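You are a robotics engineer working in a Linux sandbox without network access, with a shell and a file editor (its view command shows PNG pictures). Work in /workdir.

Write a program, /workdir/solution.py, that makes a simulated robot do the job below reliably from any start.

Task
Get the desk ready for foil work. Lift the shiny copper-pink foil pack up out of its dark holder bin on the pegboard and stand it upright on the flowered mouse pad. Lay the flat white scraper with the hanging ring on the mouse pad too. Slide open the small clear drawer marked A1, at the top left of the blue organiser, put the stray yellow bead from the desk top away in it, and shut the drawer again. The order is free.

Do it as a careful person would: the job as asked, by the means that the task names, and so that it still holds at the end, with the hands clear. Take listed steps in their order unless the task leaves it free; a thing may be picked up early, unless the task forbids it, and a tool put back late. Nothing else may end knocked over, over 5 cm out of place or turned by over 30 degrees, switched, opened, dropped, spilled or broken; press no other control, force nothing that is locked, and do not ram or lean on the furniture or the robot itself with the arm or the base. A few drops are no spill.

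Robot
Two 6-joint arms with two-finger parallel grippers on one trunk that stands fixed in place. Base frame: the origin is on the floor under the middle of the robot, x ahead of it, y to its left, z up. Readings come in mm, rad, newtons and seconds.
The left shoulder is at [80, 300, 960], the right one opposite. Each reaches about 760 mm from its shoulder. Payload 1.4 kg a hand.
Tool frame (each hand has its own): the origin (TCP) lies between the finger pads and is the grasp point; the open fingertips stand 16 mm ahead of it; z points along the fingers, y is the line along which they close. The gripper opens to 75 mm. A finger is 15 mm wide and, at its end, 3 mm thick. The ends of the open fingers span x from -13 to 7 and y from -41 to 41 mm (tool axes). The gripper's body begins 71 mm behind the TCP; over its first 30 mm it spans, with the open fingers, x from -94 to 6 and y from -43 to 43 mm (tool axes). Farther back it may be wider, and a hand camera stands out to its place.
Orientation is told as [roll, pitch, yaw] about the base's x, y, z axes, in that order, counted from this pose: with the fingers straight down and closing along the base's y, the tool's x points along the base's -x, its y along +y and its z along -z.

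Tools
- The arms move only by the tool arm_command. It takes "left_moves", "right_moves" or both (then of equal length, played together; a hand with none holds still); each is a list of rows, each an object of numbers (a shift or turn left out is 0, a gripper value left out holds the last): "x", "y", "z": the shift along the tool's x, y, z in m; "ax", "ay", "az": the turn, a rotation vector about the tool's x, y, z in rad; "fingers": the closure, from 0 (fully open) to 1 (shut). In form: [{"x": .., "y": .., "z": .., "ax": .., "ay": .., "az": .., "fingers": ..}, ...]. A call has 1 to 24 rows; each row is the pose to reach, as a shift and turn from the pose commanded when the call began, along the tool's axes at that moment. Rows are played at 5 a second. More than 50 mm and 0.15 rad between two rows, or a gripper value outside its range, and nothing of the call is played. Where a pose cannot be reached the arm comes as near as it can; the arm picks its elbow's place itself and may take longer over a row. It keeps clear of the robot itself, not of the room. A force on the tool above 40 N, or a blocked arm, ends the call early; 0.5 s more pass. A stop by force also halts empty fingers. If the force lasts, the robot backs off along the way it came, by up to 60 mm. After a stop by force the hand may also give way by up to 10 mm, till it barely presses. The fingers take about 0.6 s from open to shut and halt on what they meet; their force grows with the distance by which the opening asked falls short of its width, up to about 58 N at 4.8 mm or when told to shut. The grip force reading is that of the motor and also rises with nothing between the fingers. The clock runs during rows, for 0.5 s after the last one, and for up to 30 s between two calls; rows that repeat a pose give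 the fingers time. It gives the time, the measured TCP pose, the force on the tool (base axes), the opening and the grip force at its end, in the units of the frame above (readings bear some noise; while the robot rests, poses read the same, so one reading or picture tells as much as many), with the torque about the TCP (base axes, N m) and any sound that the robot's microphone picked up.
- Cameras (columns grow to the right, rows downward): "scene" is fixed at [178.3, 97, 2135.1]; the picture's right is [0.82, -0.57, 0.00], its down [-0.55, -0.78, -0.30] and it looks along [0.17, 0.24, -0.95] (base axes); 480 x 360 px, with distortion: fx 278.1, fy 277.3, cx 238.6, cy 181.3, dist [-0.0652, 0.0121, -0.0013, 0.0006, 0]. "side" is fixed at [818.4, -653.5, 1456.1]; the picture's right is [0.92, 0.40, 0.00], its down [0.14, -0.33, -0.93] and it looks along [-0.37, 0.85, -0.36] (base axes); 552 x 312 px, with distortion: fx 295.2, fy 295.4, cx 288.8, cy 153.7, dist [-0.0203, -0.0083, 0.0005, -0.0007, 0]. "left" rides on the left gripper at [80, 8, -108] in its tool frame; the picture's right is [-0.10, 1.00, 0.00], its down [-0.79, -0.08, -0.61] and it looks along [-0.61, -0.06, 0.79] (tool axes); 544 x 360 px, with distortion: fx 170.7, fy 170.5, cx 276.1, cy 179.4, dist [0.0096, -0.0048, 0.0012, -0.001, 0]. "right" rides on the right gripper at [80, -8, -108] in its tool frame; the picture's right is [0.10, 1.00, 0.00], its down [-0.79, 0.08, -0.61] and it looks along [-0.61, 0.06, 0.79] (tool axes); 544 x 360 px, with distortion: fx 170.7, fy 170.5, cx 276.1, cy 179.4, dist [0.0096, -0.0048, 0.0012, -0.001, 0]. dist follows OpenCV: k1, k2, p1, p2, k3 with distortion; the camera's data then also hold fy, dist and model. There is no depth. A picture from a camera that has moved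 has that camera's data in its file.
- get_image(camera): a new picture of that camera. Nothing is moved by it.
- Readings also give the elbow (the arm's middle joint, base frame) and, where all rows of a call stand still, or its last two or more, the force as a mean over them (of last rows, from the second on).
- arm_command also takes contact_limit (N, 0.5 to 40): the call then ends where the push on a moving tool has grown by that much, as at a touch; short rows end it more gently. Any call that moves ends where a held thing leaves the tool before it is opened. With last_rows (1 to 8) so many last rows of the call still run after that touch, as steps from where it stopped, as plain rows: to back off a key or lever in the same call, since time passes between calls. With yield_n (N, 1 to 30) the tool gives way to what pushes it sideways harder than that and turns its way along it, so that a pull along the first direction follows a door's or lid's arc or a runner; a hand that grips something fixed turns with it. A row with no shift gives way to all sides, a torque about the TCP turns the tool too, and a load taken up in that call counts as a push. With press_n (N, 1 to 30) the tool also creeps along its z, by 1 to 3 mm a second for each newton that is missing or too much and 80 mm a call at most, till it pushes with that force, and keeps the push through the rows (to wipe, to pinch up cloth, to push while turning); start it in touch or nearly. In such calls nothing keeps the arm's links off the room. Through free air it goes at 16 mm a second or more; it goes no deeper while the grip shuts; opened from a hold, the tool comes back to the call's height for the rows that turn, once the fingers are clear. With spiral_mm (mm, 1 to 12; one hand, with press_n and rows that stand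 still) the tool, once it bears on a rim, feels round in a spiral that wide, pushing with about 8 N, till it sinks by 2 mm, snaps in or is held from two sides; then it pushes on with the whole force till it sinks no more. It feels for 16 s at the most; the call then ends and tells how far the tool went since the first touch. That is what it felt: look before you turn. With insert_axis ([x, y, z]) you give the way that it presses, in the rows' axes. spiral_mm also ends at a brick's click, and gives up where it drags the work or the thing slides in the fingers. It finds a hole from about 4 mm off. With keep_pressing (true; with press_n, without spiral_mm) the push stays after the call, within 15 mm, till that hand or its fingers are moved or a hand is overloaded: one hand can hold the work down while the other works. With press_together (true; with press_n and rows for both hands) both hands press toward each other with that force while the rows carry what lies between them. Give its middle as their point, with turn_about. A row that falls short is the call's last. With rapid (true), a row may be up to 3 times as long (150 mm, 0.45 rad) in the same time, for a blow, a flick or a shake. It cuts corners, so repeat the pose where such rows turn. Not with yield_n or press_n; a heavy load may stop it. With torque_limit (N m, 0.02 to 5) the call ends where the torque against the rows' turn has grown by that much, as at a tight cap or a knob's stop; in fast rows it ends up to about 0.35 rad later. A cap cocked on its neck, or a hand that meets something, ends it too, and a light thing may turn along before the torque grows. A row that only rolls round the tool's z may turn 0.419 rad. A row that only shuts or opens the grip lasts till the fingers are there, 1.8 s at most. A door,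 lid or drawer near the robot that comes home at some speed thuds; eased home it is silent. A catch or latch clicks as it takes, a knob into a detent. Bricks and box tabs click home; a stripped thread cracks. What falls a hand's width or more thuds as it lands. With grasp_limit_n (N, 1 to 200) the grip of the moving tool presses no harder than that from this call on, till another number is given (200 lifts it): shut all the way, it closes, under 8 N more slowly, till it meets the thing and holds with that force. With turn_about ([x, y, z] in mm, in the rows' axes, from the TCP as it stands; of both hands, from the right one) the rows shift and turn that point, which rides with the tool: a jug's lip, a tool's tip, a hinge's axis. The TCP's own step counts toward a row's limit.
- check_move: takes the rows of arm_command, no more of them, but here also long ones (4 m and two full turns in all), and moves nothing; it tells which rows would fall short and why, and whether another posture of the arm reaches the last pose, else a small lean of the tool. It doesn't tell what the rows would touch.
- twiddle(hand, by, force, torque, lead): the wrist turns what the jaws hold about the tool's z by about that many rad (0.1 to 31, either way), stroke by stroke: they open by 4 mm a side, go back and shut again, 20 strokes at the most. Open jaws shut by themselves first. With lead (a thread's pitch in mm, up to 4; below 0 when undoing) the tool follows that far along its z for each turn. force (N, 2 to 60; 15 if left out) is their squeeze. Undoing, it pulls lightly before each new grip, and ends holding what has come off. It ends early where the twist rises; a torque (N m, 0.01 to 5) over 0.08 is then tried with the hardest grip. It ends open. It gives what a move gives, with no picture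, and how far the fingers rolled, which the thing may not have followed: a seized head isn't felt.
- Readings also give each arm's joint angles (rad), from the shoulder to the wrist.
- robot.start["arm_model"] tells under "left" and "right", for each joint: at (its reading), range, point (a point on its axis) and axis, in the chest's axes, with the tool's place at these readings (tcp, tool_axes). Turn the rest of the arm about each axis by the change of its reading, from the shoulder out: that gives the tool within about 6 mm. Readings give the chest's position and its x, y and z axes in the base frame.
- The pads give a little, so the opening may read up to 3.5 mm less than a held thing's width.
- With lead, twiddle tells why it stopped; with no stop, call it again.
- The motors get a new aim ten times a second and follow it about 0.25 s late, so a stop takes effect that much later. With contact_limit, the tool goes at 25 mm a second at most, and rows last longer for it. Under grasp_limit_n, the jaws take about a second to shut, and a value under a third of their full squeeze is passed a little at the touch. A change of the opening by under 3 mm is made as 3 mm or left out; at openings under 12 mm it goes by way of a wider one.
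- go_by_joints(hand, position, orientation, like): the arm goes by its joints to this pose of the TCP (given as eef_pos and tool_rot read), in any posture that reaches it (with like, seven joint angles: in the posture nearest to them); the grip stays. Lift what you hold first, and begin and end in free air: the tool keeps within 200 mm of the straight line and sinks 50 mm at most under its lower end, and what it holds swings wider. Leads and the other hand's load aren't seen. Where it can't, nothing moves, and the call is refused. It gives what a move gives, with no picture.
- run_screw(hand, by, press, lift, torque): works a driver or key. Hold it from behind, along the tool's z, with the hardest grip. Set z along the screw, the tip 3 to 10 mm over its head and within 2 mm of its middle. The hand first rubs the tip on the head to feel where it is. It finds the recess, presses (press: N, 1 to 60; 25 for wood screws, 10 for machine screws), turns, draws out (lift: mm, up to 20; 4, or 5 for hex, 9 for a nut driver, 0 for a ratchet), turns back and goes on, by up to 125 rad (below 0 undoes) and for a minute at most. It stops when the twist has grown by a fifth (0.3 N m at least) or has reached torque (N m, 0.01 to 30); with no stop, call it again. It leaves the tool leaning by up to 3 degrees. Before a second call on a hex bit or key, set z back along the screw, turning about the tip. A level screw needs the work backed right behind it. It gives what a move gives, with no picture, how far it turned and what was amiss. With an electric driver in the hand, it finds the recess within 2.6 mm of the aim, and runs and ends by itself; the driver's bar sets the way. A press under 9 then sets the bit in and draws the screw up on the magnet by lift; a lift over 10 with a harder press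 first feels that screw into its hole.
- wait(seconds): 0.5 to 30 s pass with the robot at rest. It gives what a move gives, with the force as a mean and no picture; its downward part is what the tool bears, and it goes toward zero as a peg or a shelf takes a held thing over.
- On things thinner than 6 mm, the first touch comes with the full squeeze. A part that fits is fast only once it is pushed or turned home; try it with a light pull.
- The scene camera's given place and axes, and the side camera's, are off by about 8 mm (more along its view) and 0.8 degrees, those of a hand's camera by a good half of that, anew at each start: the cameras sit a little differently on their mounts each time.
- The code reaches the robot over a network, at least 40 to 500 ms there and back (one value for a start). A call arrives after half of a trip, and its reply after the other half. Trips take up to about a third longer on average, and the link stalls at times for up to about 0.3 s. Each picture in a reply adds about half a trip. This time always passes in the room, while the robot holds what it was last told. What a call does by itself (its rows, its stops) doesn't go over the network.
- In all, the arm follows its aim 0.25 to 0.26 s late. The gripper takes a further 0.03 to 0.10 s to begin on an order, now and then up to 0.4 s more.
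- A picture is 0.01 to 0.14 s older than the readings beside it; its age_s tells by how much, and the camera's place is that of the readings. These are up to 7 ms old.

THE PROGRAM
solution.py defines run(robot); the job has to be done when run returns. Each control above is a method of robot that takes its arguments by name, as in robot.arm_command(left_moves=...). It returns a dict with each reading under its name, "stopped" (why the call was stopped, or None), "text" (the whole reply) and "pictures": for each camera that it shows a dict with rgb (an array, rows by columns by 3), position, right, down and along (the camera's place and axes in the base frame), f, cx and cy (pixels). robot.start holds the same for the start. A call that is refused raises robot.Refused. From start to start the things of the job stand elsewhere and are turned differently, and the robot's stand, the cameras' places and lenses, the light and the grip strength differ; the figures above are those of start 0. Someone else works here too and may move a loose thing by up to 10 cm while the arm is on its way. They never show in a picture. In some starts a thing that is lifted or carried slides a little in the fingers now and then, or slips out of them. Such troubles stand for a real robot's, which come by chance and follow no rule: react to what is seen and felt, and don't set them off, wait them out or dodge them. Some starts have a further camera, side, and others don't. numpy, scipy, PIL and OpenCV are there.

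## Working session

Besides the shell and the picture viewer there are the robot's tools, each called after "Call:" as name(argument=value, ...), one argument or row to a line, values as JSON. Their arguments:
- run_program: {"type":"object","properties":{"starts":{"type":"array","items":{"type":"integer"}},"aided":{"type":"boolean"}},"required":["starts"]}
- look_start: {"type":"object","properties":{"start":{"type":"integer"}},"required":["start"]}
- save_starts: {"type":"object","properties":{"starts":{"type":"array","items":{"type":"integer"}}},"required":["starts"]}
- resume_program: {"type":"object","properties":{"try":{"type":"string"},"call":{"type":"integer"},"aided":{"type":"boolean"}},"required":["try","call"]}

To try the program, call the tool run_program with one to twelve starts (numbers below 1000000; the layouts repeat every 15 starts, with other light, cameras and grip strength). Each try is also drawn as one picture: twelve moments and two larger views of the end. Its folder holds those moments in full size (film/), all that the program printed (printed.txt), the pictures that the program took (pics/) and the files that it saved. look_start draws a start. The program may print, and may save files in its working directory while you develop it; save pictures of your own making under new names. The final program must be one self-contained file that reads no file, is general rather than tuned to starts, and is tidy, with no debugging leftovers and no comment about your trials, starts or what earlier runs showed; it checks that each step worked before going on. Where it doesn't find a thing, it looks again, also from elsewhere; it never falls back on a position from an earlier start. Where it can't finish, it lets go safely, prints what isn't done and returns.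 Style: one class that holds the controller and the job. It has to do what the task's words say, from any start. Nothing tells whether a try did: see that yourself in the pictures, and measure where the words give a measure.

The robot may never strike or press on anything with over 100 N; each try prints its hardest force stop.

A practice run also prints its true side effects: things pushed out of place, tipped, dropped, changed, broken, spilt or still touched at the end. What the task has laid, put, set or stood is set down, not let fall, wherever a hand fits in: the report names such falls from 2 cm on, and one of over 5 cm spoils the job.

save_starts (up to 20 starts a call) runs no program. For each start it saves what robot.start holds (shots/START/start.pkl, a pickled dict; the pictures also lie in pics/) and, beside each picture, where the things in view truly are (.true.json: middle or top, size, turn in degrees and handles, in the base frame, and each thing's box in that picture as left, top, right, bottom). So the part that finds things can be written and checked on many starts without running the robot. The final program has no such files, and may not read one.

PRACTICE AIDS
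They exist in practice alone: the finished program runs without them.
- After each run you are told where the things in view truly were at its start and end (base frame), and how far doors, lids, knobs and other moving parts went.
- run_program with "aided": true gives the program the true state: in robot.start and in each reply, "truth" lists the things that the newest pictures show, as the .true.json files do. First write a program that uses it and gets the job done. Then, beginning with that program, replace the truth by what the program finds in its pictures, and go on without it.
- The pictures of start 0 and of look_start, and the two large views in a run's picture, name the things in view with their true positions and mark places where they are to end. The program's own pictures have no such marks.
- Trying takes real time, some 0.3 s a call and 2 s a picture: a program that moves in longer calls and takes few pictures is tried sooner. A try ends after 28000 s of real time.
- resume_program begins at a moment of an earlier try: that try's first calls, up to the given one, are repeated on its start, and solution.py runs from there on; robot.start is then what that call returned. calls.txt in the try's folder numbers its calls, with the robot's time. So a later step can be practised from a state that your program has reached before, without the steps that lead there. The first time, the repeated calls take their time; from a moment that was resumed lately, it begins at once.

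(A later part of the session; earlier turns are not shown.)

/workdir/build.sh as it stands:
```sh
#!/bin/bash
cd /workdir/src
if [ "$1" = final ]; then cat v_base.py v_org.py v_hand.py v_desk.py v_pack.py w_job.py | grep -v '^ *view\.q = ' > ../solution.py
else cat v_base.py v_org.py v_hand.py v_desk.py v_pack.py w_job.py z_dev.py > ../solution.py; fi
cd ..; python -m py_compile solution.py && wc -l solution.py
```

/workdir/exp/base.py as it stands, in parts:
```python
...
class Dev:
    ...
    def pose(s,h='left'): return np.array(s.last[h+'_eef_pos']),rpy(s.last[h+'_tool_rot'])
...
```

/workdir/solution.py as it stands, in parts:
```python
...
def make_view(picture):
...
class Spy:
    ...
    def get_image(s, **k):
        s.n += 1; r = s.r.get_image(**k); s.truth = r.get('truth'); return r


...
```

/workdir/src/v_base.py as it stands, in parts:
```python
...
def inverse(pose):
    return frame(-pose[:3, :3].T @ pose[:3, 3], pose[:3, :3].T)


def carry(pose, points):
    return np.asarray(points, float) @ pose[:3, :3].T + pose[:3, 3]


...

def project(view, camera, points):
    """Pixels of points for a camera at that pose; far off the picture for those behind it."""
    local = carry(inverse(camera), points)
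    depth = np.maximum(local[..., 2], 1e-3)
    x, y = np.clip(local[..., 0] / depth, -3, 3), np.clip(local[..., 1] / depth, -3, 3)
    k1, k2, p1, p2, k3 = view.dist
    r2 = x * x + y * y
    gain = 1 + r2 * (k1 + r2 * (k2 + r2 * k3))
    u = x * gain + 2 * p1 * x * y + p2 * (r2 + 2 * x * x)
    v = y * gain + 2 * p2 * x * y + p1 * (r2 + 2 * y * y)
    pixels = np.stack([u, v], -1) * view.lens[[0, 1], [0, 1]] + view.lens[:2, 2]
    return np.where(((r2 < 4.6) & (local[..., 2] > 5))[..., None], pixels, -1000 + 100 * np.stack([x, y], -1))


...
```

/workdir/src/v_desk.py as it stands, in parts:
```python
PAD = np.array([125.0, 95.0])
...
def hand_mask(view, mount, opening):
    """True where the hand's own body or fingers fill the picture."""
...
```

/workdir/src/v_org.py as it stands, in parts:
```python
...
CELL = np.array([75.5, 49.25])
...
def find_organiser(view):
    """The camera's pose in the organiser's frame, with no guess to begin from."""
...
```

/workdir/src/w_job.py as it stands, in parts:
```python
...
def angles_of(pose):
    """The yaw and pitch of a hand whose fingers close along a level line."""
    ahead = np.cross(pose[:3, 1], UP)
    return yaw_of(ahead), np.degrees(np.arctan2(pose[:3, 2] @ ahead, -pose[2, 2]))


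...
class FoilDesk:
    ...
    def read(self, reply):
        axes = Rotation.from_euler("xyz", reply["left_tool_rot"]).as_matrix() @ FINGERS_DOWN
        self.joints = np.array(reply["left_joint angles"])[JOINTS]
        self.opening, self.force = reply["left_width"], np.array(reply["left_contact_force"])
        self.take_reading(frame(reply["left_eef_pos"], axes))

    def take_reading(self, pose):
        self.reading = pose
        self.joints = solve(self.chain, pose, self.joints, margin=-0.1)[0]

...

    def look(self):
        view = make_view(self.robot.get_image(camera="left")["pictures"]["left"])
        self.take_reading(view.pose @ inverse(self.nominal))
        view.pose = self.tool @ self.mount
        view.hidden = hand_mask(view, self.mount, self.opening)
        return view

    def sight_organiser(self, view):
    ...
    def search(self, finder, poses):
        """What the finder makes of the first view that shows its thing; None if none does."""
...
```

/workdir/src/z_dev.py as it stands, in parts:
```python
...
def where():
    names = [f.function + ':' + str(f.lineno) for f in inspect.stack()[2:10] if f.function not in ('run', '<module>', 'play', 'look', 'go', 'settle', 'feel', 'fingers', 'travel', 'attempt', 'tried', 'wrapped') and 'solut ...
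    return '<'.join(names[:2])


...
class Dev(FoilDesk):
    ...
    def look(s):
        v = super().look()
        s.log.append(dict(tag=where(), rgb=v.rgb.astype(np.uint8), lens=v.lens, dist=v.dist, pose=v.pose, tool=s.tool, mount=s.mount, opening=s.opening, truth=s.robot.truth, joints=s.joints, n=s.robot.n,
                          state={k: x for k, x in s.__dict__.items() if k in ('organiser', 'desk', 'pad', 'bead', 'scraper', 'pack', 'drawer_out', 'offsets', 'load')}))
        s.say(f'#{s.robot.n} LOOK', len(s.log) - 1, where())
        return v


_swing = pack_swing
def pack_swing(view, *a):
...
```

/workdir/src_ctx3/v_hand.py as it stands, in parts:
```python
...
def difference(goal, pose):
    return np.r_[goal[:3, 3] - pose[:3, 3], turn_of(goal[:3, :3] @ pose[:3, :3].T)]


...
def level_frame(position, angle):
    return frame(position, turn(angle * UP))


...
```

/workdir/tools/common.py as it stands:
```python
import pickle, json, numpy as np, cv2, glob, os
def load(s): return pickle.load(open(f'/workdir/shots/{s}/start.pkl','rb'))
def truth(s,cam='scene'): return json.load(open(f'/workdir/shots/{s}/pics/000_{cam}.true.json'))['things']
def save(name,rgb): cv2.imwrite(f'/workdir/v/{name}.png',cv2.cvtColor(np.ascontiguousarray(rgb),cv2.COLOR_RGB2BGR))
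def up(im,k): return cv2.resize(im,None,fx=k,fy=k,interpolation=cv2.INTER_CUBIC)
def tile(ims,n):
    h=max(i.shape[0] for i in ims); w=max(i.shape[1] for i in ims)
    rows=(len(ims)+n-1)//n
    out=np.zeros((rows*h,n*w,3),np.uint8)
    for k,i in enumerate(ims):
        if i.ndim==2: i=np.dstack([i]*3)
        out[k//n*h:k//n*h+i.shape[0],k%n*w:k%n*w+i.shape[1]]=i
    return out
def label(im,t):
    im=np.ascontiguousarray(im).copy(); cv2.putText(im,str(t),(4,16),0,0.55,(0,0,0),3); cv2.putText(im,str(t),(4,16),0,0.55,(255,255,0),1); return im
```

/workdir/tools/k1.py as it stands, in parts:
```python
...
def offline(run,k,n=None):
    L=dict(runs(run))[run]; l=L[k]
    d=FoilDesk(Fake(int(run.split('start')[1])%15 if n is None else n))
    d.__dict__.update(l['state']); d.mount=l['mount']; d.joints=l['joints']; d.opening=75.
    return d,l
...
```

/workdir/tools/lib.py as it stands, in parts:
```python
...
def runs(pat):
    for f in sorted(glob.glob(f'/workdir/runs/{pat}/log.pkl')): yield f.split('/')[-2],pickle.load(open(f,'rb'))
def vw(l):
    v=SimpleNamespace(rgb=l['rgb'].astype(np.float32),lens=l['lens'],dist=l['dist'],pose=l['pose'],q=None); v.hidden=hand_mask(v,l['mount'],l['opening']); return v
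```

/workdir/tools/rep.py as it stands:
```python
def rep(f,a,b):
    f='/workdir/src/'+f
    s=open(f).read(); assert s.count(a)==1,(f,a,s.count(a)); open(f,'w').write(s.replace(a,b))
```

View /workdir/v/a.png

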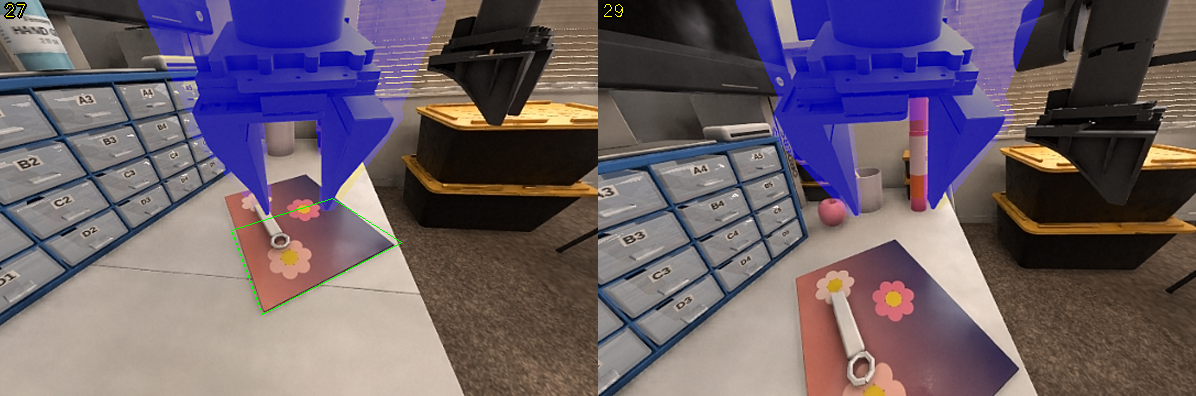

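```bash
cd /workdir/tools; python - <<'E'
from k1 import *
ims=[]
for k in (26,27,28,29,31,32):
    d,l=offline('030_start314',k); v=vw(l)
    guess=inverse(d.organiser)@v.pose; c=find_organiser(v)
    print(k,l['tag'][:30],'tool',l['tool'][:3,3],np.round(angles_of(l['tool']),1),'cam',v.pose[:3,3],'along',np.round(v.pose[:3,2],2).tolist(),'desk',round(d.desk,1),None if c is None else (difference(d.organiser@c,v.pose)[:3],np.degrees(difference(d.organiser@c,v.pose)[3:])))
    im=up(l['rgb'],1.0).copy()
    T=level_frame((559,-35,d.desk+3),np.radians(-12))
    px=project(v,v.pose,carry(T,np.array([(1,1,0),(1,-1,0),(-1,-1,0),(-1,1,0)])*np.r_[PAD,0])); cv2.polylines(im,[px.astype(np.int32)],True,(0,255,0))
    for j in range(5):
        px=project(v,v.pose,carry(d.organiser,[(0,0,-j*CELL[1]),(5*CELL[0],0,-j*CELL[1])])); px=project(v,v.pose,carry(d.organiser,[(x,0,-j*CELL[1]) for x in np.linspace(0,5*CELL[0],20)])); px=px[px[:,0]>-400]; cv2.polylines(im,[px.astype(np.int32)],False,(255,255,0))
    if k in (27,28,29,32): ims.append(label(im[::-1,::-1].copy(),str(k)))
save('a',tile(ims,2))
E
```

```text
26 search:1110<search_desk:1117 tool [489.3  19.8 898.2] [-32.7  25.1] cam [383.8  99.4 962.5] along [0.72, -0.52, -0.46] desk 724.8 (array([ 3.2,  0.6, -1.6]), array([ 0.2, -0.1,  0.4]))
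27 search:1110<search_desk:1117 tool [489.1  17.7 887.9] [-32.7  24.3] cam [384.6  96.8 954.2] along [0.71, -0.52, -0.47] desk 724.8 (array([-15.6,  12.6, -22.2]), array([3.7, 4.8, 0.4]))
28 search:1110<search_desk:1117 tool [498.1  51.9 890.6] [-29.5  24.2] cam [389.3 125.  957. ] along [0.74, -0.48, -0.47] desk 724.8 (array([ 2.6, -1.9, -1.7]), array([0.1, 0. , 0.2]))
29 search:1110<search_desk:1117 tool [515.4 -28.2 878.2] [-35.7  22.2] cam [417.1  54.8 949.2] along [0.67, -0.55, -0.5] desk 724.8 (array([11.3, -4.9, 18.5]), array([-2.9, -4.4,  0.3]))
31 search:1110<search_desk:1117 tool [499.9  51.6 899.8] [-28.9  25.3] cam [389.2 124.1 963.8] along [0.75, -0.48, -0.45] desk 724.8 (array([ 2.9,  0.2, -1.7]), array([ 0.1, -0.1,  0.4]))
32 search:1110<search_desk:1117 tool [492.2  17.8 900.8] [-32.9  25.5] cam [386.7  97.9 964.3] along [0.72, -0.53, -0.45] desk 724.8 (array([ 3.4,  1.1, -1.4]), array([ 0.1, -0. ,  0.4]))
```

View /workdir/v/a.png

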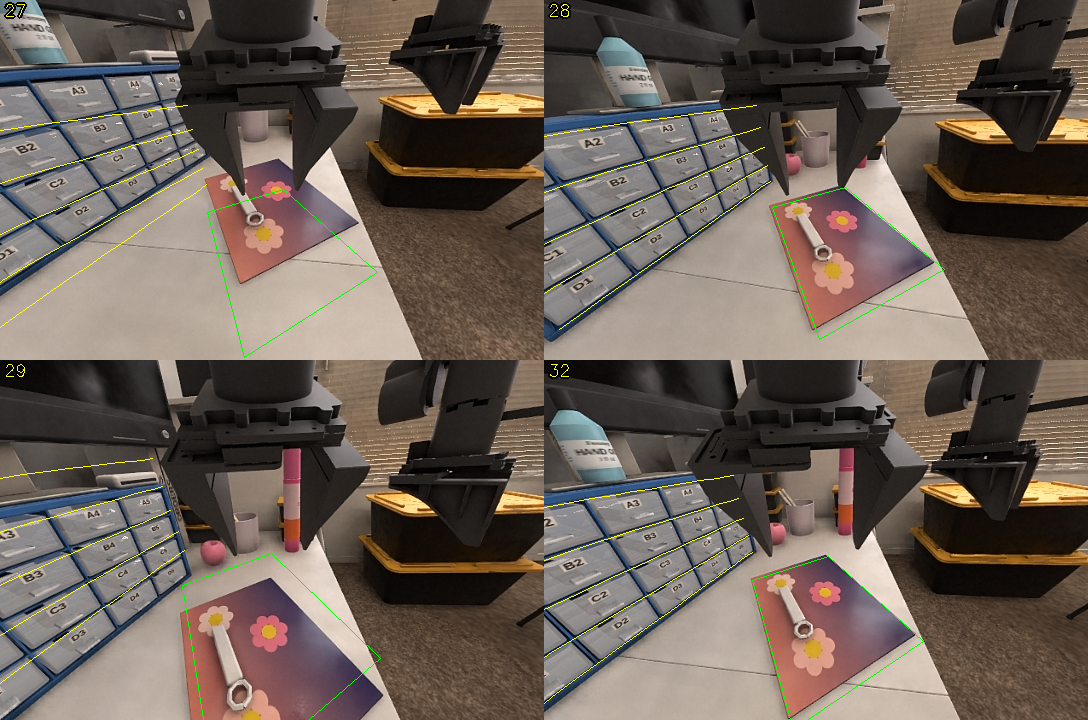

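```bash
cd /workdir/tools; cat > k8.py <<'E'
from lib import *
import re
tot=0; D=[]
for name,L in runs('0[1-3][0-9]_*'):
    if not isinstance(L[0],dict) or 'state' not in L[0] or name<'014': continue
    T=open(f'/workdir/runs/{name}/trace.txt').read().split('\n'); last=None
    for i,t in enumerate(T):
        m=re.search(r' at \[([^\]]*)\]',t)
        if m: last=np.array(m.group(1).split(),float); lt=t
        elif 'LOOK' in t:
            k=int(t.split('LOOK')[1].split()[0])
            if last is not None and k>9 and k<len(L):
                d=np.linalg.norm(L[k]['tool'][:3,3]-last); D.append(d)
                if d>1.2 and 'take_tab' not in t: print(name[:3]+'/'+name[9:],k,round(d,1),L[k]['tag'][:14],np.round(last),np.round(angles_of(L[k]['tool'])),np.round(L[k]['joints'],2).tolist())
            last=None
        elif 'check_move' not in t and 'DRAWER' not in t: last=None
print(len(D),np.percentile(D,[50,90,99]).round(2).tolist())
E
python k8.py | cut -c1-150 | tail -50; sed -n 184,200p ../runs/030_start314/calls.txt | cut -c1-200
```

```text
023/11 42 1.3 take_shelved_p [ 324.  585. 1286.] [45. 84.] [-0.86, -0.29, 1.49, 0.47, 1.51, -0.02]
023/11 46 1.2 search:1106<se [289.  70. 949.] [-44.  30.] [0.79, -0.09, 2.06, 0.66, 1.59, 0.0]
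023/11 47 1.2 search:1106<se [329. 298. 950.] [-80.   1.] [0.16, 0.03, 1.89, 1.22, 1.58, -1.25]
023/11 54 1.3 search:1106<se [328. 298. 951.] [-80.   0.] [0.16, 0.03, 1.89, 1.22, 1.58, -1.24]
023/11 58 1.3 search:1106<se [434. -93. 906.] [-47.  25.] [0.81, 0.91, 0.81, 0.99, 1.58, -0.01]
023/11 61 1.5 search:1106<se [327. 298. 950.] [-80.   0.] [0.17, 0.03, 1.9, 1.22, 1.58, -1.24]
023/11 68 1.6 search:1106<se [329. 299. 948.] [-80.   0.] [0.16, 0.03, 1.9, 1.21, 1.58, -1.24]
023/3 55 1.2 hover:1174<tak [377.  41. 857.] [ 86. -15.] [0.5, 0.45, 1.82, 0.78, 1.36, 1.99]
023/3 56 1.6 hover:1174<tak [379.  69. 857.] [ 85. -15.] [0.43, 0.42, 1.87, 0.79, 1.35, 1.91]
023/3 57 1.3 hover:1174<tak [376.  44. 865.] [ 84. -15.] [0.49, 0.43, 1.83, 0.79, 1.35, 1.96]
023/3 58 1.7 hover:1174<tak [377.  67. 858.] [ 85. -15.] [0.43, 0.42, 1.87, 0.79, 1.35, 1.91]
023/3 59 1.4 hover:1174<tak [376.  44. 865.] [ 84. -15.] [0.49, 0.43, 1.83, 0.79, 1.35, 1.96]
023/7 65 1.5 search:1106<se [290.  70. 949.] [-45.  29.] [0.79, -0.09, 2.06, 0.65, 1.59, -0.06]
023/7 74 1.3 search:1106<se [326. 301. 948.] [-80.   1.] [0.15, 0.01, 1.92, 1.19, 1.58, -1.31]
024/300 13 1.4 search:1106<se [321. 112. 900.] [-35.  10.] [0.63, 0.22, 1.87, 0.83, 1.58, -0.04]
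024/300 33 1.4 take_shelved_p [ 349.  618. 1290.] [44. 84.] [-0.87, -0.15, 1.38, 0.39, 1.48, -0.05]
024/301 27 1.4 search:1106<se [443.  21. 898.] [-36.  25.] [0.63, 0.58, 1.41, 0.76, 1.55, -0.04]
024/302 32 1.3 take_shelved_p [ 296.  560. 1297.] [44. 85.] [-0.9, -0.41, 1.53, 0.52, 1.47, 0.1]
024/302 33 1.3 take_shelved_p [ 322.  589. 1287.] [44. 84.] [-0.89, -0.29, 1.49, 0.46, 1.48, 0.1]
024/303 14 1.4 hover:1174<pic [418.  41. 804.] [-36.  16.] [0.63, 0.72, 1.54, 0.64, 1.6, -0.01]
024/304 35 1.4 stand_pack:148 [428.   9. 892.] [-85.  70.] [0.4, 0.44, 2.04, -0.18, 0.57, -0.6]
024/305 29 1.3 search:1106<se [488. -41. 894.] [-39.  24.] [0.67, 0.98, 0.72, 1.02, 1.55, -0.03]
024/307 32 1.3 take_shelved_p [ 263.  602. 1303.] [45. 85.] [-1.12, -0.33, 1.44, 0.53, 1.26, -0.09]
026/202 11 1.3 take_shelved_p [ 266.  611. 1307.] [45. 85.] [-1.14, -0.29, 1.42, 0.52, 1.24, -0.1]
026/202 39 1.3 stand_pack:148 [492.   4. 912.] [-35.  71.] [0.6, 0.41, 2.15, -0.67, 1.57, -0.05]
027/11 11 1.4 take_shelved_p [ 261.  527. 1293.] [44. 85.] [-0.94, -0.54, 1.59, 0.62, 1.42, -0.02]
027/11 12 1.4 take_shelved_p [ 292.  555. 1287.] [45. 85.] [-0.87, -0.43, 1.57, 0.53, 1.51, -0.02]
027/11 13 1.3 take_shelved_p [ 324.  584. 1286.] [45. 84.] [-0.85, -0.29, 1.49, 0.48, 1.52, -0.02]
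027/11 22 1.5 hover:1181<tak [478. 134. 828.] [60. 45.] [0.57, 0.81, 1.35, 1.02, 2.37, 1.62]
027/11 26 1.3 hover:1181<tak [479. 132. 829.] [60. 45.] [0.57, 0.82, 1.33, 1.05, 2.37, 1.63]
027/11 37 1.3 hover:1181<tak [478. 133. 828.] [60. 45.] [0.57, 0.81, 1.34, 1.04, 2.37, 1.63]
027/11 39 1.2 hover:1181<tak [479. 134. 829.] [59. 45.] [0.57, 0.8, 1.36, 1.01, 2.37, 1.6]
027/11 59 1.2 hover:1181<tak [478. 134. 829.] [60. 45.] [0.57, 0.8, 1.35, 1.03, 2.37, 1.62]
028/11 10 1.4 search:1110<st [ 231.  421. 1209.] [40. 85.] [-0.32, -1.02, 2.04, 0.64, 1.96, 0.02]
028/11 11 1.3 take_shelved_p [ 255.  517. 1290.] [45. 85.] [-0.9, -0.58, 1.61, 0.63, 1.47, -0.02]
028/11 12 1.4 take_shelved_p [ 301.  565. 1286.] [45. 84.] [-0.87, -0.39, 1.54, 0.52, 1.49, -0.02]
028/11 13 1.3 take_shelved_p [ 322.  583. 1286.] [44. 84.] [-0.86, -0.3, 1.49, 0.48, 1.5, -0.02]
029/11 10 1.3 search:1110<st [ 230.  420. 1208.] [40. 85.] [-0.33, -1.02, 2.04, 0.65, 1.96, 0.02]
029/11 11 1.2 take_shelved_p [ 255.  517. 1291.] [45. 85.] [-0.9, -0.58, 1.61, 0.63, 1.47, -0.02]
029/11 12 1.5 take_shelved_p [ 303.  564. 1289.] [45. 84.] [-0.86, -0.38, 1.53, 0.52, 1.51, -0.02]
029/11 13 1.2 take_shelved_p [ 324.  585. 1289.] [44. 85.] [-0.86, -0.29, 1.48, 0.47, 1.5, -0.02]
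030/311 27 1.5 search:1110<se [431. -88. 889.] [-46.  24.] [0.81, 0.89, 0.89, 0.94, 1.59, -0.01]
030/312 12 3.1 inspect_drawer [626. 224. 980.] [29. 40.] [0.22, 0.96, 0.5, 1.15, 2.01, 0.63]
030/312 13 1.3 search:1110<se [302. 142. 897.] [-33.  25.] [0.58, -0.12, 2.27, 0.57, 1.57, 0.03]
030/312 17 2.1 inspect_drawer [624. 224. 970.] [29. 39.] [0.22, 0.96, 0.51, 1.14, 2.0, 0.62]
030/312 21 5.8 inspect_drawer [628. 225. 986.] [29. 41.] [0.22, 0.95, 0.49, 1.15, 2.02, 0.62]
030/314 14 1.3 hover:1183<pic [291.  53. 795.] [-47.  15.] [0.82, 0.4, 2.09, 0.43, 1.56, -0.04]
030/314 29 9.5 search:1110<se [518. -29. 887.] [-36.  22.] [0.63, 1.22, 0.29, 1.29, 1.56, -0.04]
030/314 39 1.3 stand_pack:150 [499.  15. 881.] [-79.  76.] [0.32, 0.65, 1.89, -0.47, 0.55, -0.45]
2095 [0.57, 0.96, 1.52]
184 208.1 s arm_command
185 208.3 s check_move
186 210.1 s arm_command
187 210.3 s get_image
188 210.8 s check_move
189 212.0 s arm_command
190 212.2 s get_image
191 214.6 s arm_command
192 216.5 s arm_command
193 216.7 s check_move
194 218.3 s arm_command
195 218.5 s get_image
196 219.0 s check_move
197 222.3 s arm_command
198 222.4 s get_image
199 223.0 s check_move
200 225.8 s arm_command
```

```bash
cd /workdir/tools; cat > k9.py <<'E'
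from lib import *
import sys
cv2.setNumThreads(1)
for pat in sys.argv[1:]:
  for name,L in runs(pat):
    E=[]
    for k,l in enumerate(L):
        O=l['state']['organiser']
        if k<9 or O is None or l['tool'][2,3]>1100: continue
        v=vw(l); c=find_organiser(v)
        if c is None: continue
        e=difference(O@c,v.pose); a=np.degrees(np.linalg.norm(e[3:]))
        if np.linalg.norm(e[:3])<60: E.append((k,round(a,1),round(np.linalg.norm(e[:3])),round(l['joints'][2],2),l['tag'][:6]))
    print(name,len(E),'median',np.median([e[1] for e in E]).round(1),[(k,float(a),n,float(q),t) for k,a,n,q,t in E if a>1.8],flush=True)
E
(OMP_NUM_THREADS=1 timeout 560 python k9.py '030_*' '024_*' > /tmp/a.txt &  OMP_NUM_THREADS=1 timeout 560 python k9.py '016_*' > /tmp/b.txt; wait); cat /tmp/a.txt /tmp/b.txt
```

```text
030_start308 17 median 0.5 []
030_start309 16 median 0.9 []
030_start310 21 median 0.5 []
030_start311 16 median 0.3 []
030_start312 17 median 0.6 []
030_start313 20 median 0.4 []
030_start314 24 median 0.3 [(14, 2.6, 56, 2.09, 'hover:'), (15, 3.5, 53, 2.13, 'pick:1'), (27, 6.1, 30, 1.12, 'search'), (29, 5.3, 22, 0.29, 'search')]
030_start315 22 median 0.4 []
024_start300 14 median 0.4 []
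024_start301 19 median 0.4 []
024_start302 16 median 0.6 []
024_start303 16 median 0.4 []
024_start304 20 median 0.5 []
024_start305 20 median 0.6 []
024_start306 17 median 0.3 []
024_start307 18 median 0.4 []
016_start200 17 median 0.6 []
016_start201 20 median 0.5 []
016_start202 8 median 0.6 []
016_start203 12 median 0.8 []
016_start204 22 median 0.7 []
016_start205 18 median 0.4 []
016_start206 15 median 0.3 []
016_start207 19 median 0.4 []
016_start208 23 median 0.4 []
016_start209 15 median 0.6 []
016_start210 22 median 0.4 []
016_start211 15 median 0.5 []
```

```bash
cd /workdir; cp solution.py /tmp/dev_030.py; ls runs/030_start314/pics | sed -n 53,60p; cat > exp/e12.py <<'E'


def run(robot):
    np.set_printoptions(precision=3, suppress=True, linewidth=200)
    r = robot.start
    print('start', r['clock'], r['left_eef_pos'], r['left_joint angles'])
    first = None
    for k in range(12):
        if k in (5, 7, 9):
            r = robot.wait(seconds=0.5 + 0.37 * (k == 7))
            print('wait', r['clock'], r['left_eef_pos'], r['left_joint angles'])
        r = robot.get_image(camera='left'); p = r['pictures']['left']
        if k == 0: print(r.keys(), p.keys(), r['text'][:300])
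        v = make_view(p); v.hidden = np.zeros(v.rgb.shape[:2], bool); c = find_organiser(v)
        print(k, r.get('clock'), p.get('age_s'), v.pose[:3, 3].round(1), round(np.degrees(np.arcsin(v.pose[2, 2])), 1), 'seen', None if c is None else (c[:3, 3].round(1), round(np.degrees(np.arcsin(c[2, 2])), 1)))
E
cat exp/e12.py >> solution.py
```

```text
154_left.json
154_left.png
157_left.json
157_left.png
163_left.json
163_left.png
180_left.json
180_left.png
```

Call:
resume_program(
  try="030_start314",
  call=186,
)

```text
start 314: the program ran to its end; ended at 218 s after 15 calls; force stops 0; side effects: none; picture: runs/031_start314/film.png
truly, at the start (base frame, mm): foil flake pack middle [426.0, 694.0, 1244.0], turned -45.0 degrees; mouse pad middle [559.0, -34.0, 736.0], turned -12.0 degrees; scraper middle [468.0, 256.0, 739.0], turned -45.0 degrees; bead organiser drawer middle [696.0, 318.0, 907.0], slid to 0.0 (shut 0.0, open 101.0); chunky bead middle [280.0, 52.0, 743.0], turned 150.0 degrees; two-way radio volume knob middle [598.0, 478.0, 883.0], turned to 0.0 degrees (shut 0.0, open 120.0); two-way radio talk button middle [572.0, 509.0, 837.0], slid to -0.0 (shut 0.0, open 3.0); two-way radio middle [590.0, 488.0, 872.0], turned -49.0 degrees; two-way radio volume knob middle [550.0, 534.0, 883.0], turned to 0.0 degrees (shut 0.0, open 120.0); hand cream tube middle [660.0, 295.0, 1000.0], turned -61.0 degrees; two-way radio middle [639.0, 432.0, 872.0], turned -49.0 degrees; two-way radio middle [541.0, 544.0, 872.0], turned -49.0 degrees; two-way radio talk button middle [523.0, 565.0, 837.0], slid to -0.0 (shut 0.0, open 3.0); bead organiser drawer middle [696.0, 318.0, 858.0], slid to 0.0 (shut 0.0, open 101.0); radio charger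 middle [566.0, 516.0, 757.0], turned -49.0 degrees; bead organiser drawer middle [696.0, 318.0, 809.0], slid to 0.0 (shut 0.0, open 101.0)
truly, at the end (base frame, mm): foil flake pack middle [426.0, 694.0, 1244.0], turned -45.0 degrees; mouse pad middle [559.0, -35.0, 736.0], turned -12.0 degrees; scraper middle [563.0, 8.0, 742.0], turned -101.0 degrees; bead organiser drawer middle [696.0, 318.0, 907.0], slid to 0.0 (shut 0.0, open 101.0); hand gel bottle middle [728.0, 168.0, 1003.0], turned -45.0 degrees; spray glue can middle [721.0, -290.0, 870.0], turned -45.0 degrees; bead tube middle [751.0, 182.0, 808.0], turned 27.0 degrees; bead organiser drawer middle [770.0, 185.0, 907.0], slid to 0.0 (shut 0.0, open 101.0); bead organiser drawer middle [770.0, 185.0, 858.0], slid to 0.0 (shut 0.0, open 101.0); card reader middle [812.0, 27.0, 961.0], turned -61.0 degrees; bead tube middle [714.0, 248.0, 808.0], turned 28.0 degrees; bead organiser drawer middle [807.0, 118.0, 907.0], slid to 0.0 (shut 0.0, open 101.0); bead organiser drawer middle [733.0, 252.0, 907.0], slid to 0.0 (shut 0.0, open 101.0); bead organiser drawer middle [807.0, 118.0, 858.0], slid to 0.0 (shut 0.0, open 101.0); hand cream tube middle [660.0, 295.0, 1000.0], turned -61.0 degrees; bead tube middle [751.0, 181.0, 759.0], turned 30.0 degrees
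truly, parts that move: bead organiser drawer slides from 0 (shut) to 101 (open) mm: 0 at the start, 0 to 86.7 on the way, 0 at the end; two-way radio volume knob turns from 0 (shut) to 120 (open) degrees: 0 at the start, 0 to 0 on the way, 0 at the end; two-way radio talk button slides from 0 (shut) to 3 (open) mm: -0 at the start, -0 to -0 on the way, -0 at the end; two-way radio volume knob turns from 0 (shut) to 120 (open) degrees: 0 at the start, 0 to 0 on the way, 0 at the end; two-way radio volume knob turns from 0 (shut) to 120 (open) degrees: 0 at the start, 0 to 0 on the way, 0 at the end; two-way radio volume knob turns from 0 (shut) to 120 (open) degrees: 0 at the start, 0 to 0 on the way, 0 at the end
start 210.1 [479.7, 23.7, 894.1] [0.583, 0.759, 0.0, 1.122, 0.876, 1.567, -0.026]
dict_keys(['stopped', 'text', 'taken', 'pictures']) dict_keys(['position', 'right', 'down', 'along', 'f', 'cx', 'cy', 'fy', 'dist', 'model', 'age_s', 'rgb']) taken
0 None 0.125 [389.7  95.7 965. ] -30.5 seen (array([  57.7, -329.5,    1.1]), np.float64(-34.1))
1 None 0.121 [390.5  95.2 967.4] -30.2 seen (array([  64.6, -326.1,    8.4]), np.float64(-32.3))
2 None 0.13 [389.1  96.1 965.4] -30.8 seen (array([  68.8, -323.4,   13.5]), np.float64(-30.8))
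3 None 0.106 [389.3  95.9 965.6] -30.7 seen (array([  75.4, -320.4,   19.7]), np.float64(-28.9))
4 None 0.106 [390.4  95.2 967.2] -30.2 seen (array([  78.7, -318.5,   23.2]), np.float64(-27.8))
wait 212.8 [480.6, 22.8, 897.5] [0.583, 0.759, 0.0, 1.11, 0.885, 1.567, -0.026]
5 None 0.109 [390.4  95.1 967.3] -30.2 seen (array([  78.9, -318.7,   22.9]), np.float64(-27.7))
6 None 0.109 [390.4  95.1 967.4] -30.2 seen (array([  78.6, -318.7,   22.6]), np.float64(-27.7))
wait 214.9 [480.7, 22.7, 897.7] [0.583, 0.759, 0.0, 1.108, 0.885, 1.567, -0.026]
7 None 0.122 [390.5  95.  967.5] -30.2 seen (array([  78.3, -318.5,   22.6]), np.float64(-27.6))
8 None 0.108 [390.5  95.  967.5] -30.2 seen (array([  78.7, -318.6,   22.9]), np.float64(-27.6))
wait 216.7 [480.8, 22.6, 897.9] [0.585, 0.759, 0.0, 1.108, 0.885, 1.567, -0.026]
9 None 0.121 [390.5  94.9 967.6] -30.1 seen (array([  78.7, -318.6,   22.8]), np.float64(-27.6))
10 None 0.131 [390.5  94.9 967.6] -30.1 seen (array([  78.6, -318.5,   23.4]), np.float64(-27.6))
11 None 0.13 [390.5  94.9 967.7] -30.1 seen (array([  79.1, -318.7,   23. ]), np.float64(-27.6))
```

```bash
cd /workdir/tools; python - <<'E'
import cv2,glob,numpy as np
F=sorted(glob.glob('/workdir/runs/031_start314/pics/*_left.png')); print([f[-12:-9] for f in F])
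I=[cv2.imread(f).astype(np.float32) for f in F]
for a,b in zip(I,I[1:]):
    d=np.abs(cv2.GaussianBlur((a-b).mean(2),(0,0),1.5))
    print([round(float(np.percentile(d,p)),1) for p in (50,90,98,99.5)], round(float((a-b).mean()),2))
a=I[-1]
for s in (0.3,0.5,1,2):
    b=cv2.warpAffine(I[-2],np.float32([[1,0,0],[0,1,s]]),a.shape[1::-1],borderMode=cv2.BORDER_REPLICATE); d=np.abs(cv2.GaussianBlur((a-b).mean(2),(0,0),1.5)); print(s,[round(float(np.percentile(d,p)),1) for p in (50,90,98,99.5)])
E
```

```text
['218', '220', '221', '222', '223', '225', '226', '228', '229', '231', '232', '233']
[10.9, 57.3, 94.3, 115.0] -5.14
[6.2, 53.2, 91.2, 112.5] 4.7
[9.6, 60.5, 98.6, 119.8] -3.06
[11.0, 47.0, 85.2, 104.6] 9.59
[9.0, 16.3, 19.0, 20.6] -9.56
[3.4, 6.2, 7.3, 8.2] 3.57
[3.7, 7.3, 9.8, 13.1] 3.95
[6.0, 10.5, 12.2, 13.2] 6.2
[1.6, 3.6, 5.8, 8.3] -1.62
[2.9, 5.3, 6.4, 7.4] -3.02
[6.2, 10.8, 12.5, 13.6] 6.4
0.3 [6.2, 11.3, 13.4, 15.0]
0.5 [6.3, 11.8, 15.4, 18.2]
1 [6.8, 13.7, 22.8, 28.1]
2 [7.8, 20.5, 38.1, 48.0]
```

```bash
cd /workdir/tools; python - <<'E'
from rep import rep
rep('v_base.py','''def project(view, camera, points):''','''def picture_shift(first, second):
    """By how many pixels the room has moved between two views."""
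    before, after = (cv2.equalizeHist(view.rgb.mean(2).astype(np.uint8)) for view in (first, second))
    corners = cv2.goodFeaturesToTrack(before, 100, 0.02, 8, mask=(~first.hidden).astype(np.uint8))
    return np.median(np.linalg.norm(cv2.calcOpticalFlowPyrLK(before, after, corners, None)[0] - corners, axis=2))


def project(view, camera, points):''')
rep('w_job.py','''    def look(self):
        view = make_view(self.robot.get_image(camera="left")["pictures"]["left"])
        self.take_reading(view.pose @ inverse(self.nominal))
        view.pose = self.tool @ self.mount
        view.hidden = hand_mask(view, self.mount, self.opening)
        return view
''','''    def snapshot(self):
        view = make_view(self.robot.get_image(camera="left")["pictures"]["left"])
        self.take_reading(view.pose @ inverse(self.nominal))
        view.pose = self.tool @ self.mount
        view.hidden = hand_mask(view, self.mount, self.opening)
        return view

    def look(self):
        """A view from the hand camera, taken anew until the picture stands still."""
        view = self.snapshot()
        for _ in range(8):
            last, view = view, self.snapshot()
            if picture_shift(last, view) < 0.8:
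                break
        return view
''')
rep('z_dev.py','''        v = super().look()
''','''        SHIFTS.clear(); v = super().look()
''')
rep('z_dev.py',"len(s.log) - 1, where())","len(s.log) - 1, where(), 'shifts', SHIFTS)")
rep('z_dev.py','''_swing = pack_swing''','''SHIFTS = []; _shift = picture_shift
def picture_shift(a, b):
    SHIFTS.append(round(float(_shift(a, b)), 2)); return SHIFTS[-1]


_swing = pack_swing''')
E
python - <<'E'
from lib import *
F=sorted(glob.glob('/workdir/runs/031_start314/pics/*_left.png'))
l=dict(runs('030_start314'))['030_start314'][27]; h=vw(l).hidden
V=[SimpleNamespace(rgb=cv2.imread(f)[...,::-1].astype(np.float32),hidden=h) for f in F]
t=time.time(); print([round(float(picture_shift(a,b)),2) for a,b in zip(V,V[1:])],time.time()-t)
E
cd ..; ./build.sh; awk 'length>120' src/[vw]_*.py
```

```text
[12.66, 9.48, 12.33, 6.7, 0.25, 0.05, 0.28, 0.05, 0.21, 0.06, 0.05] 0.09959006309509277
1660 solution.py
```

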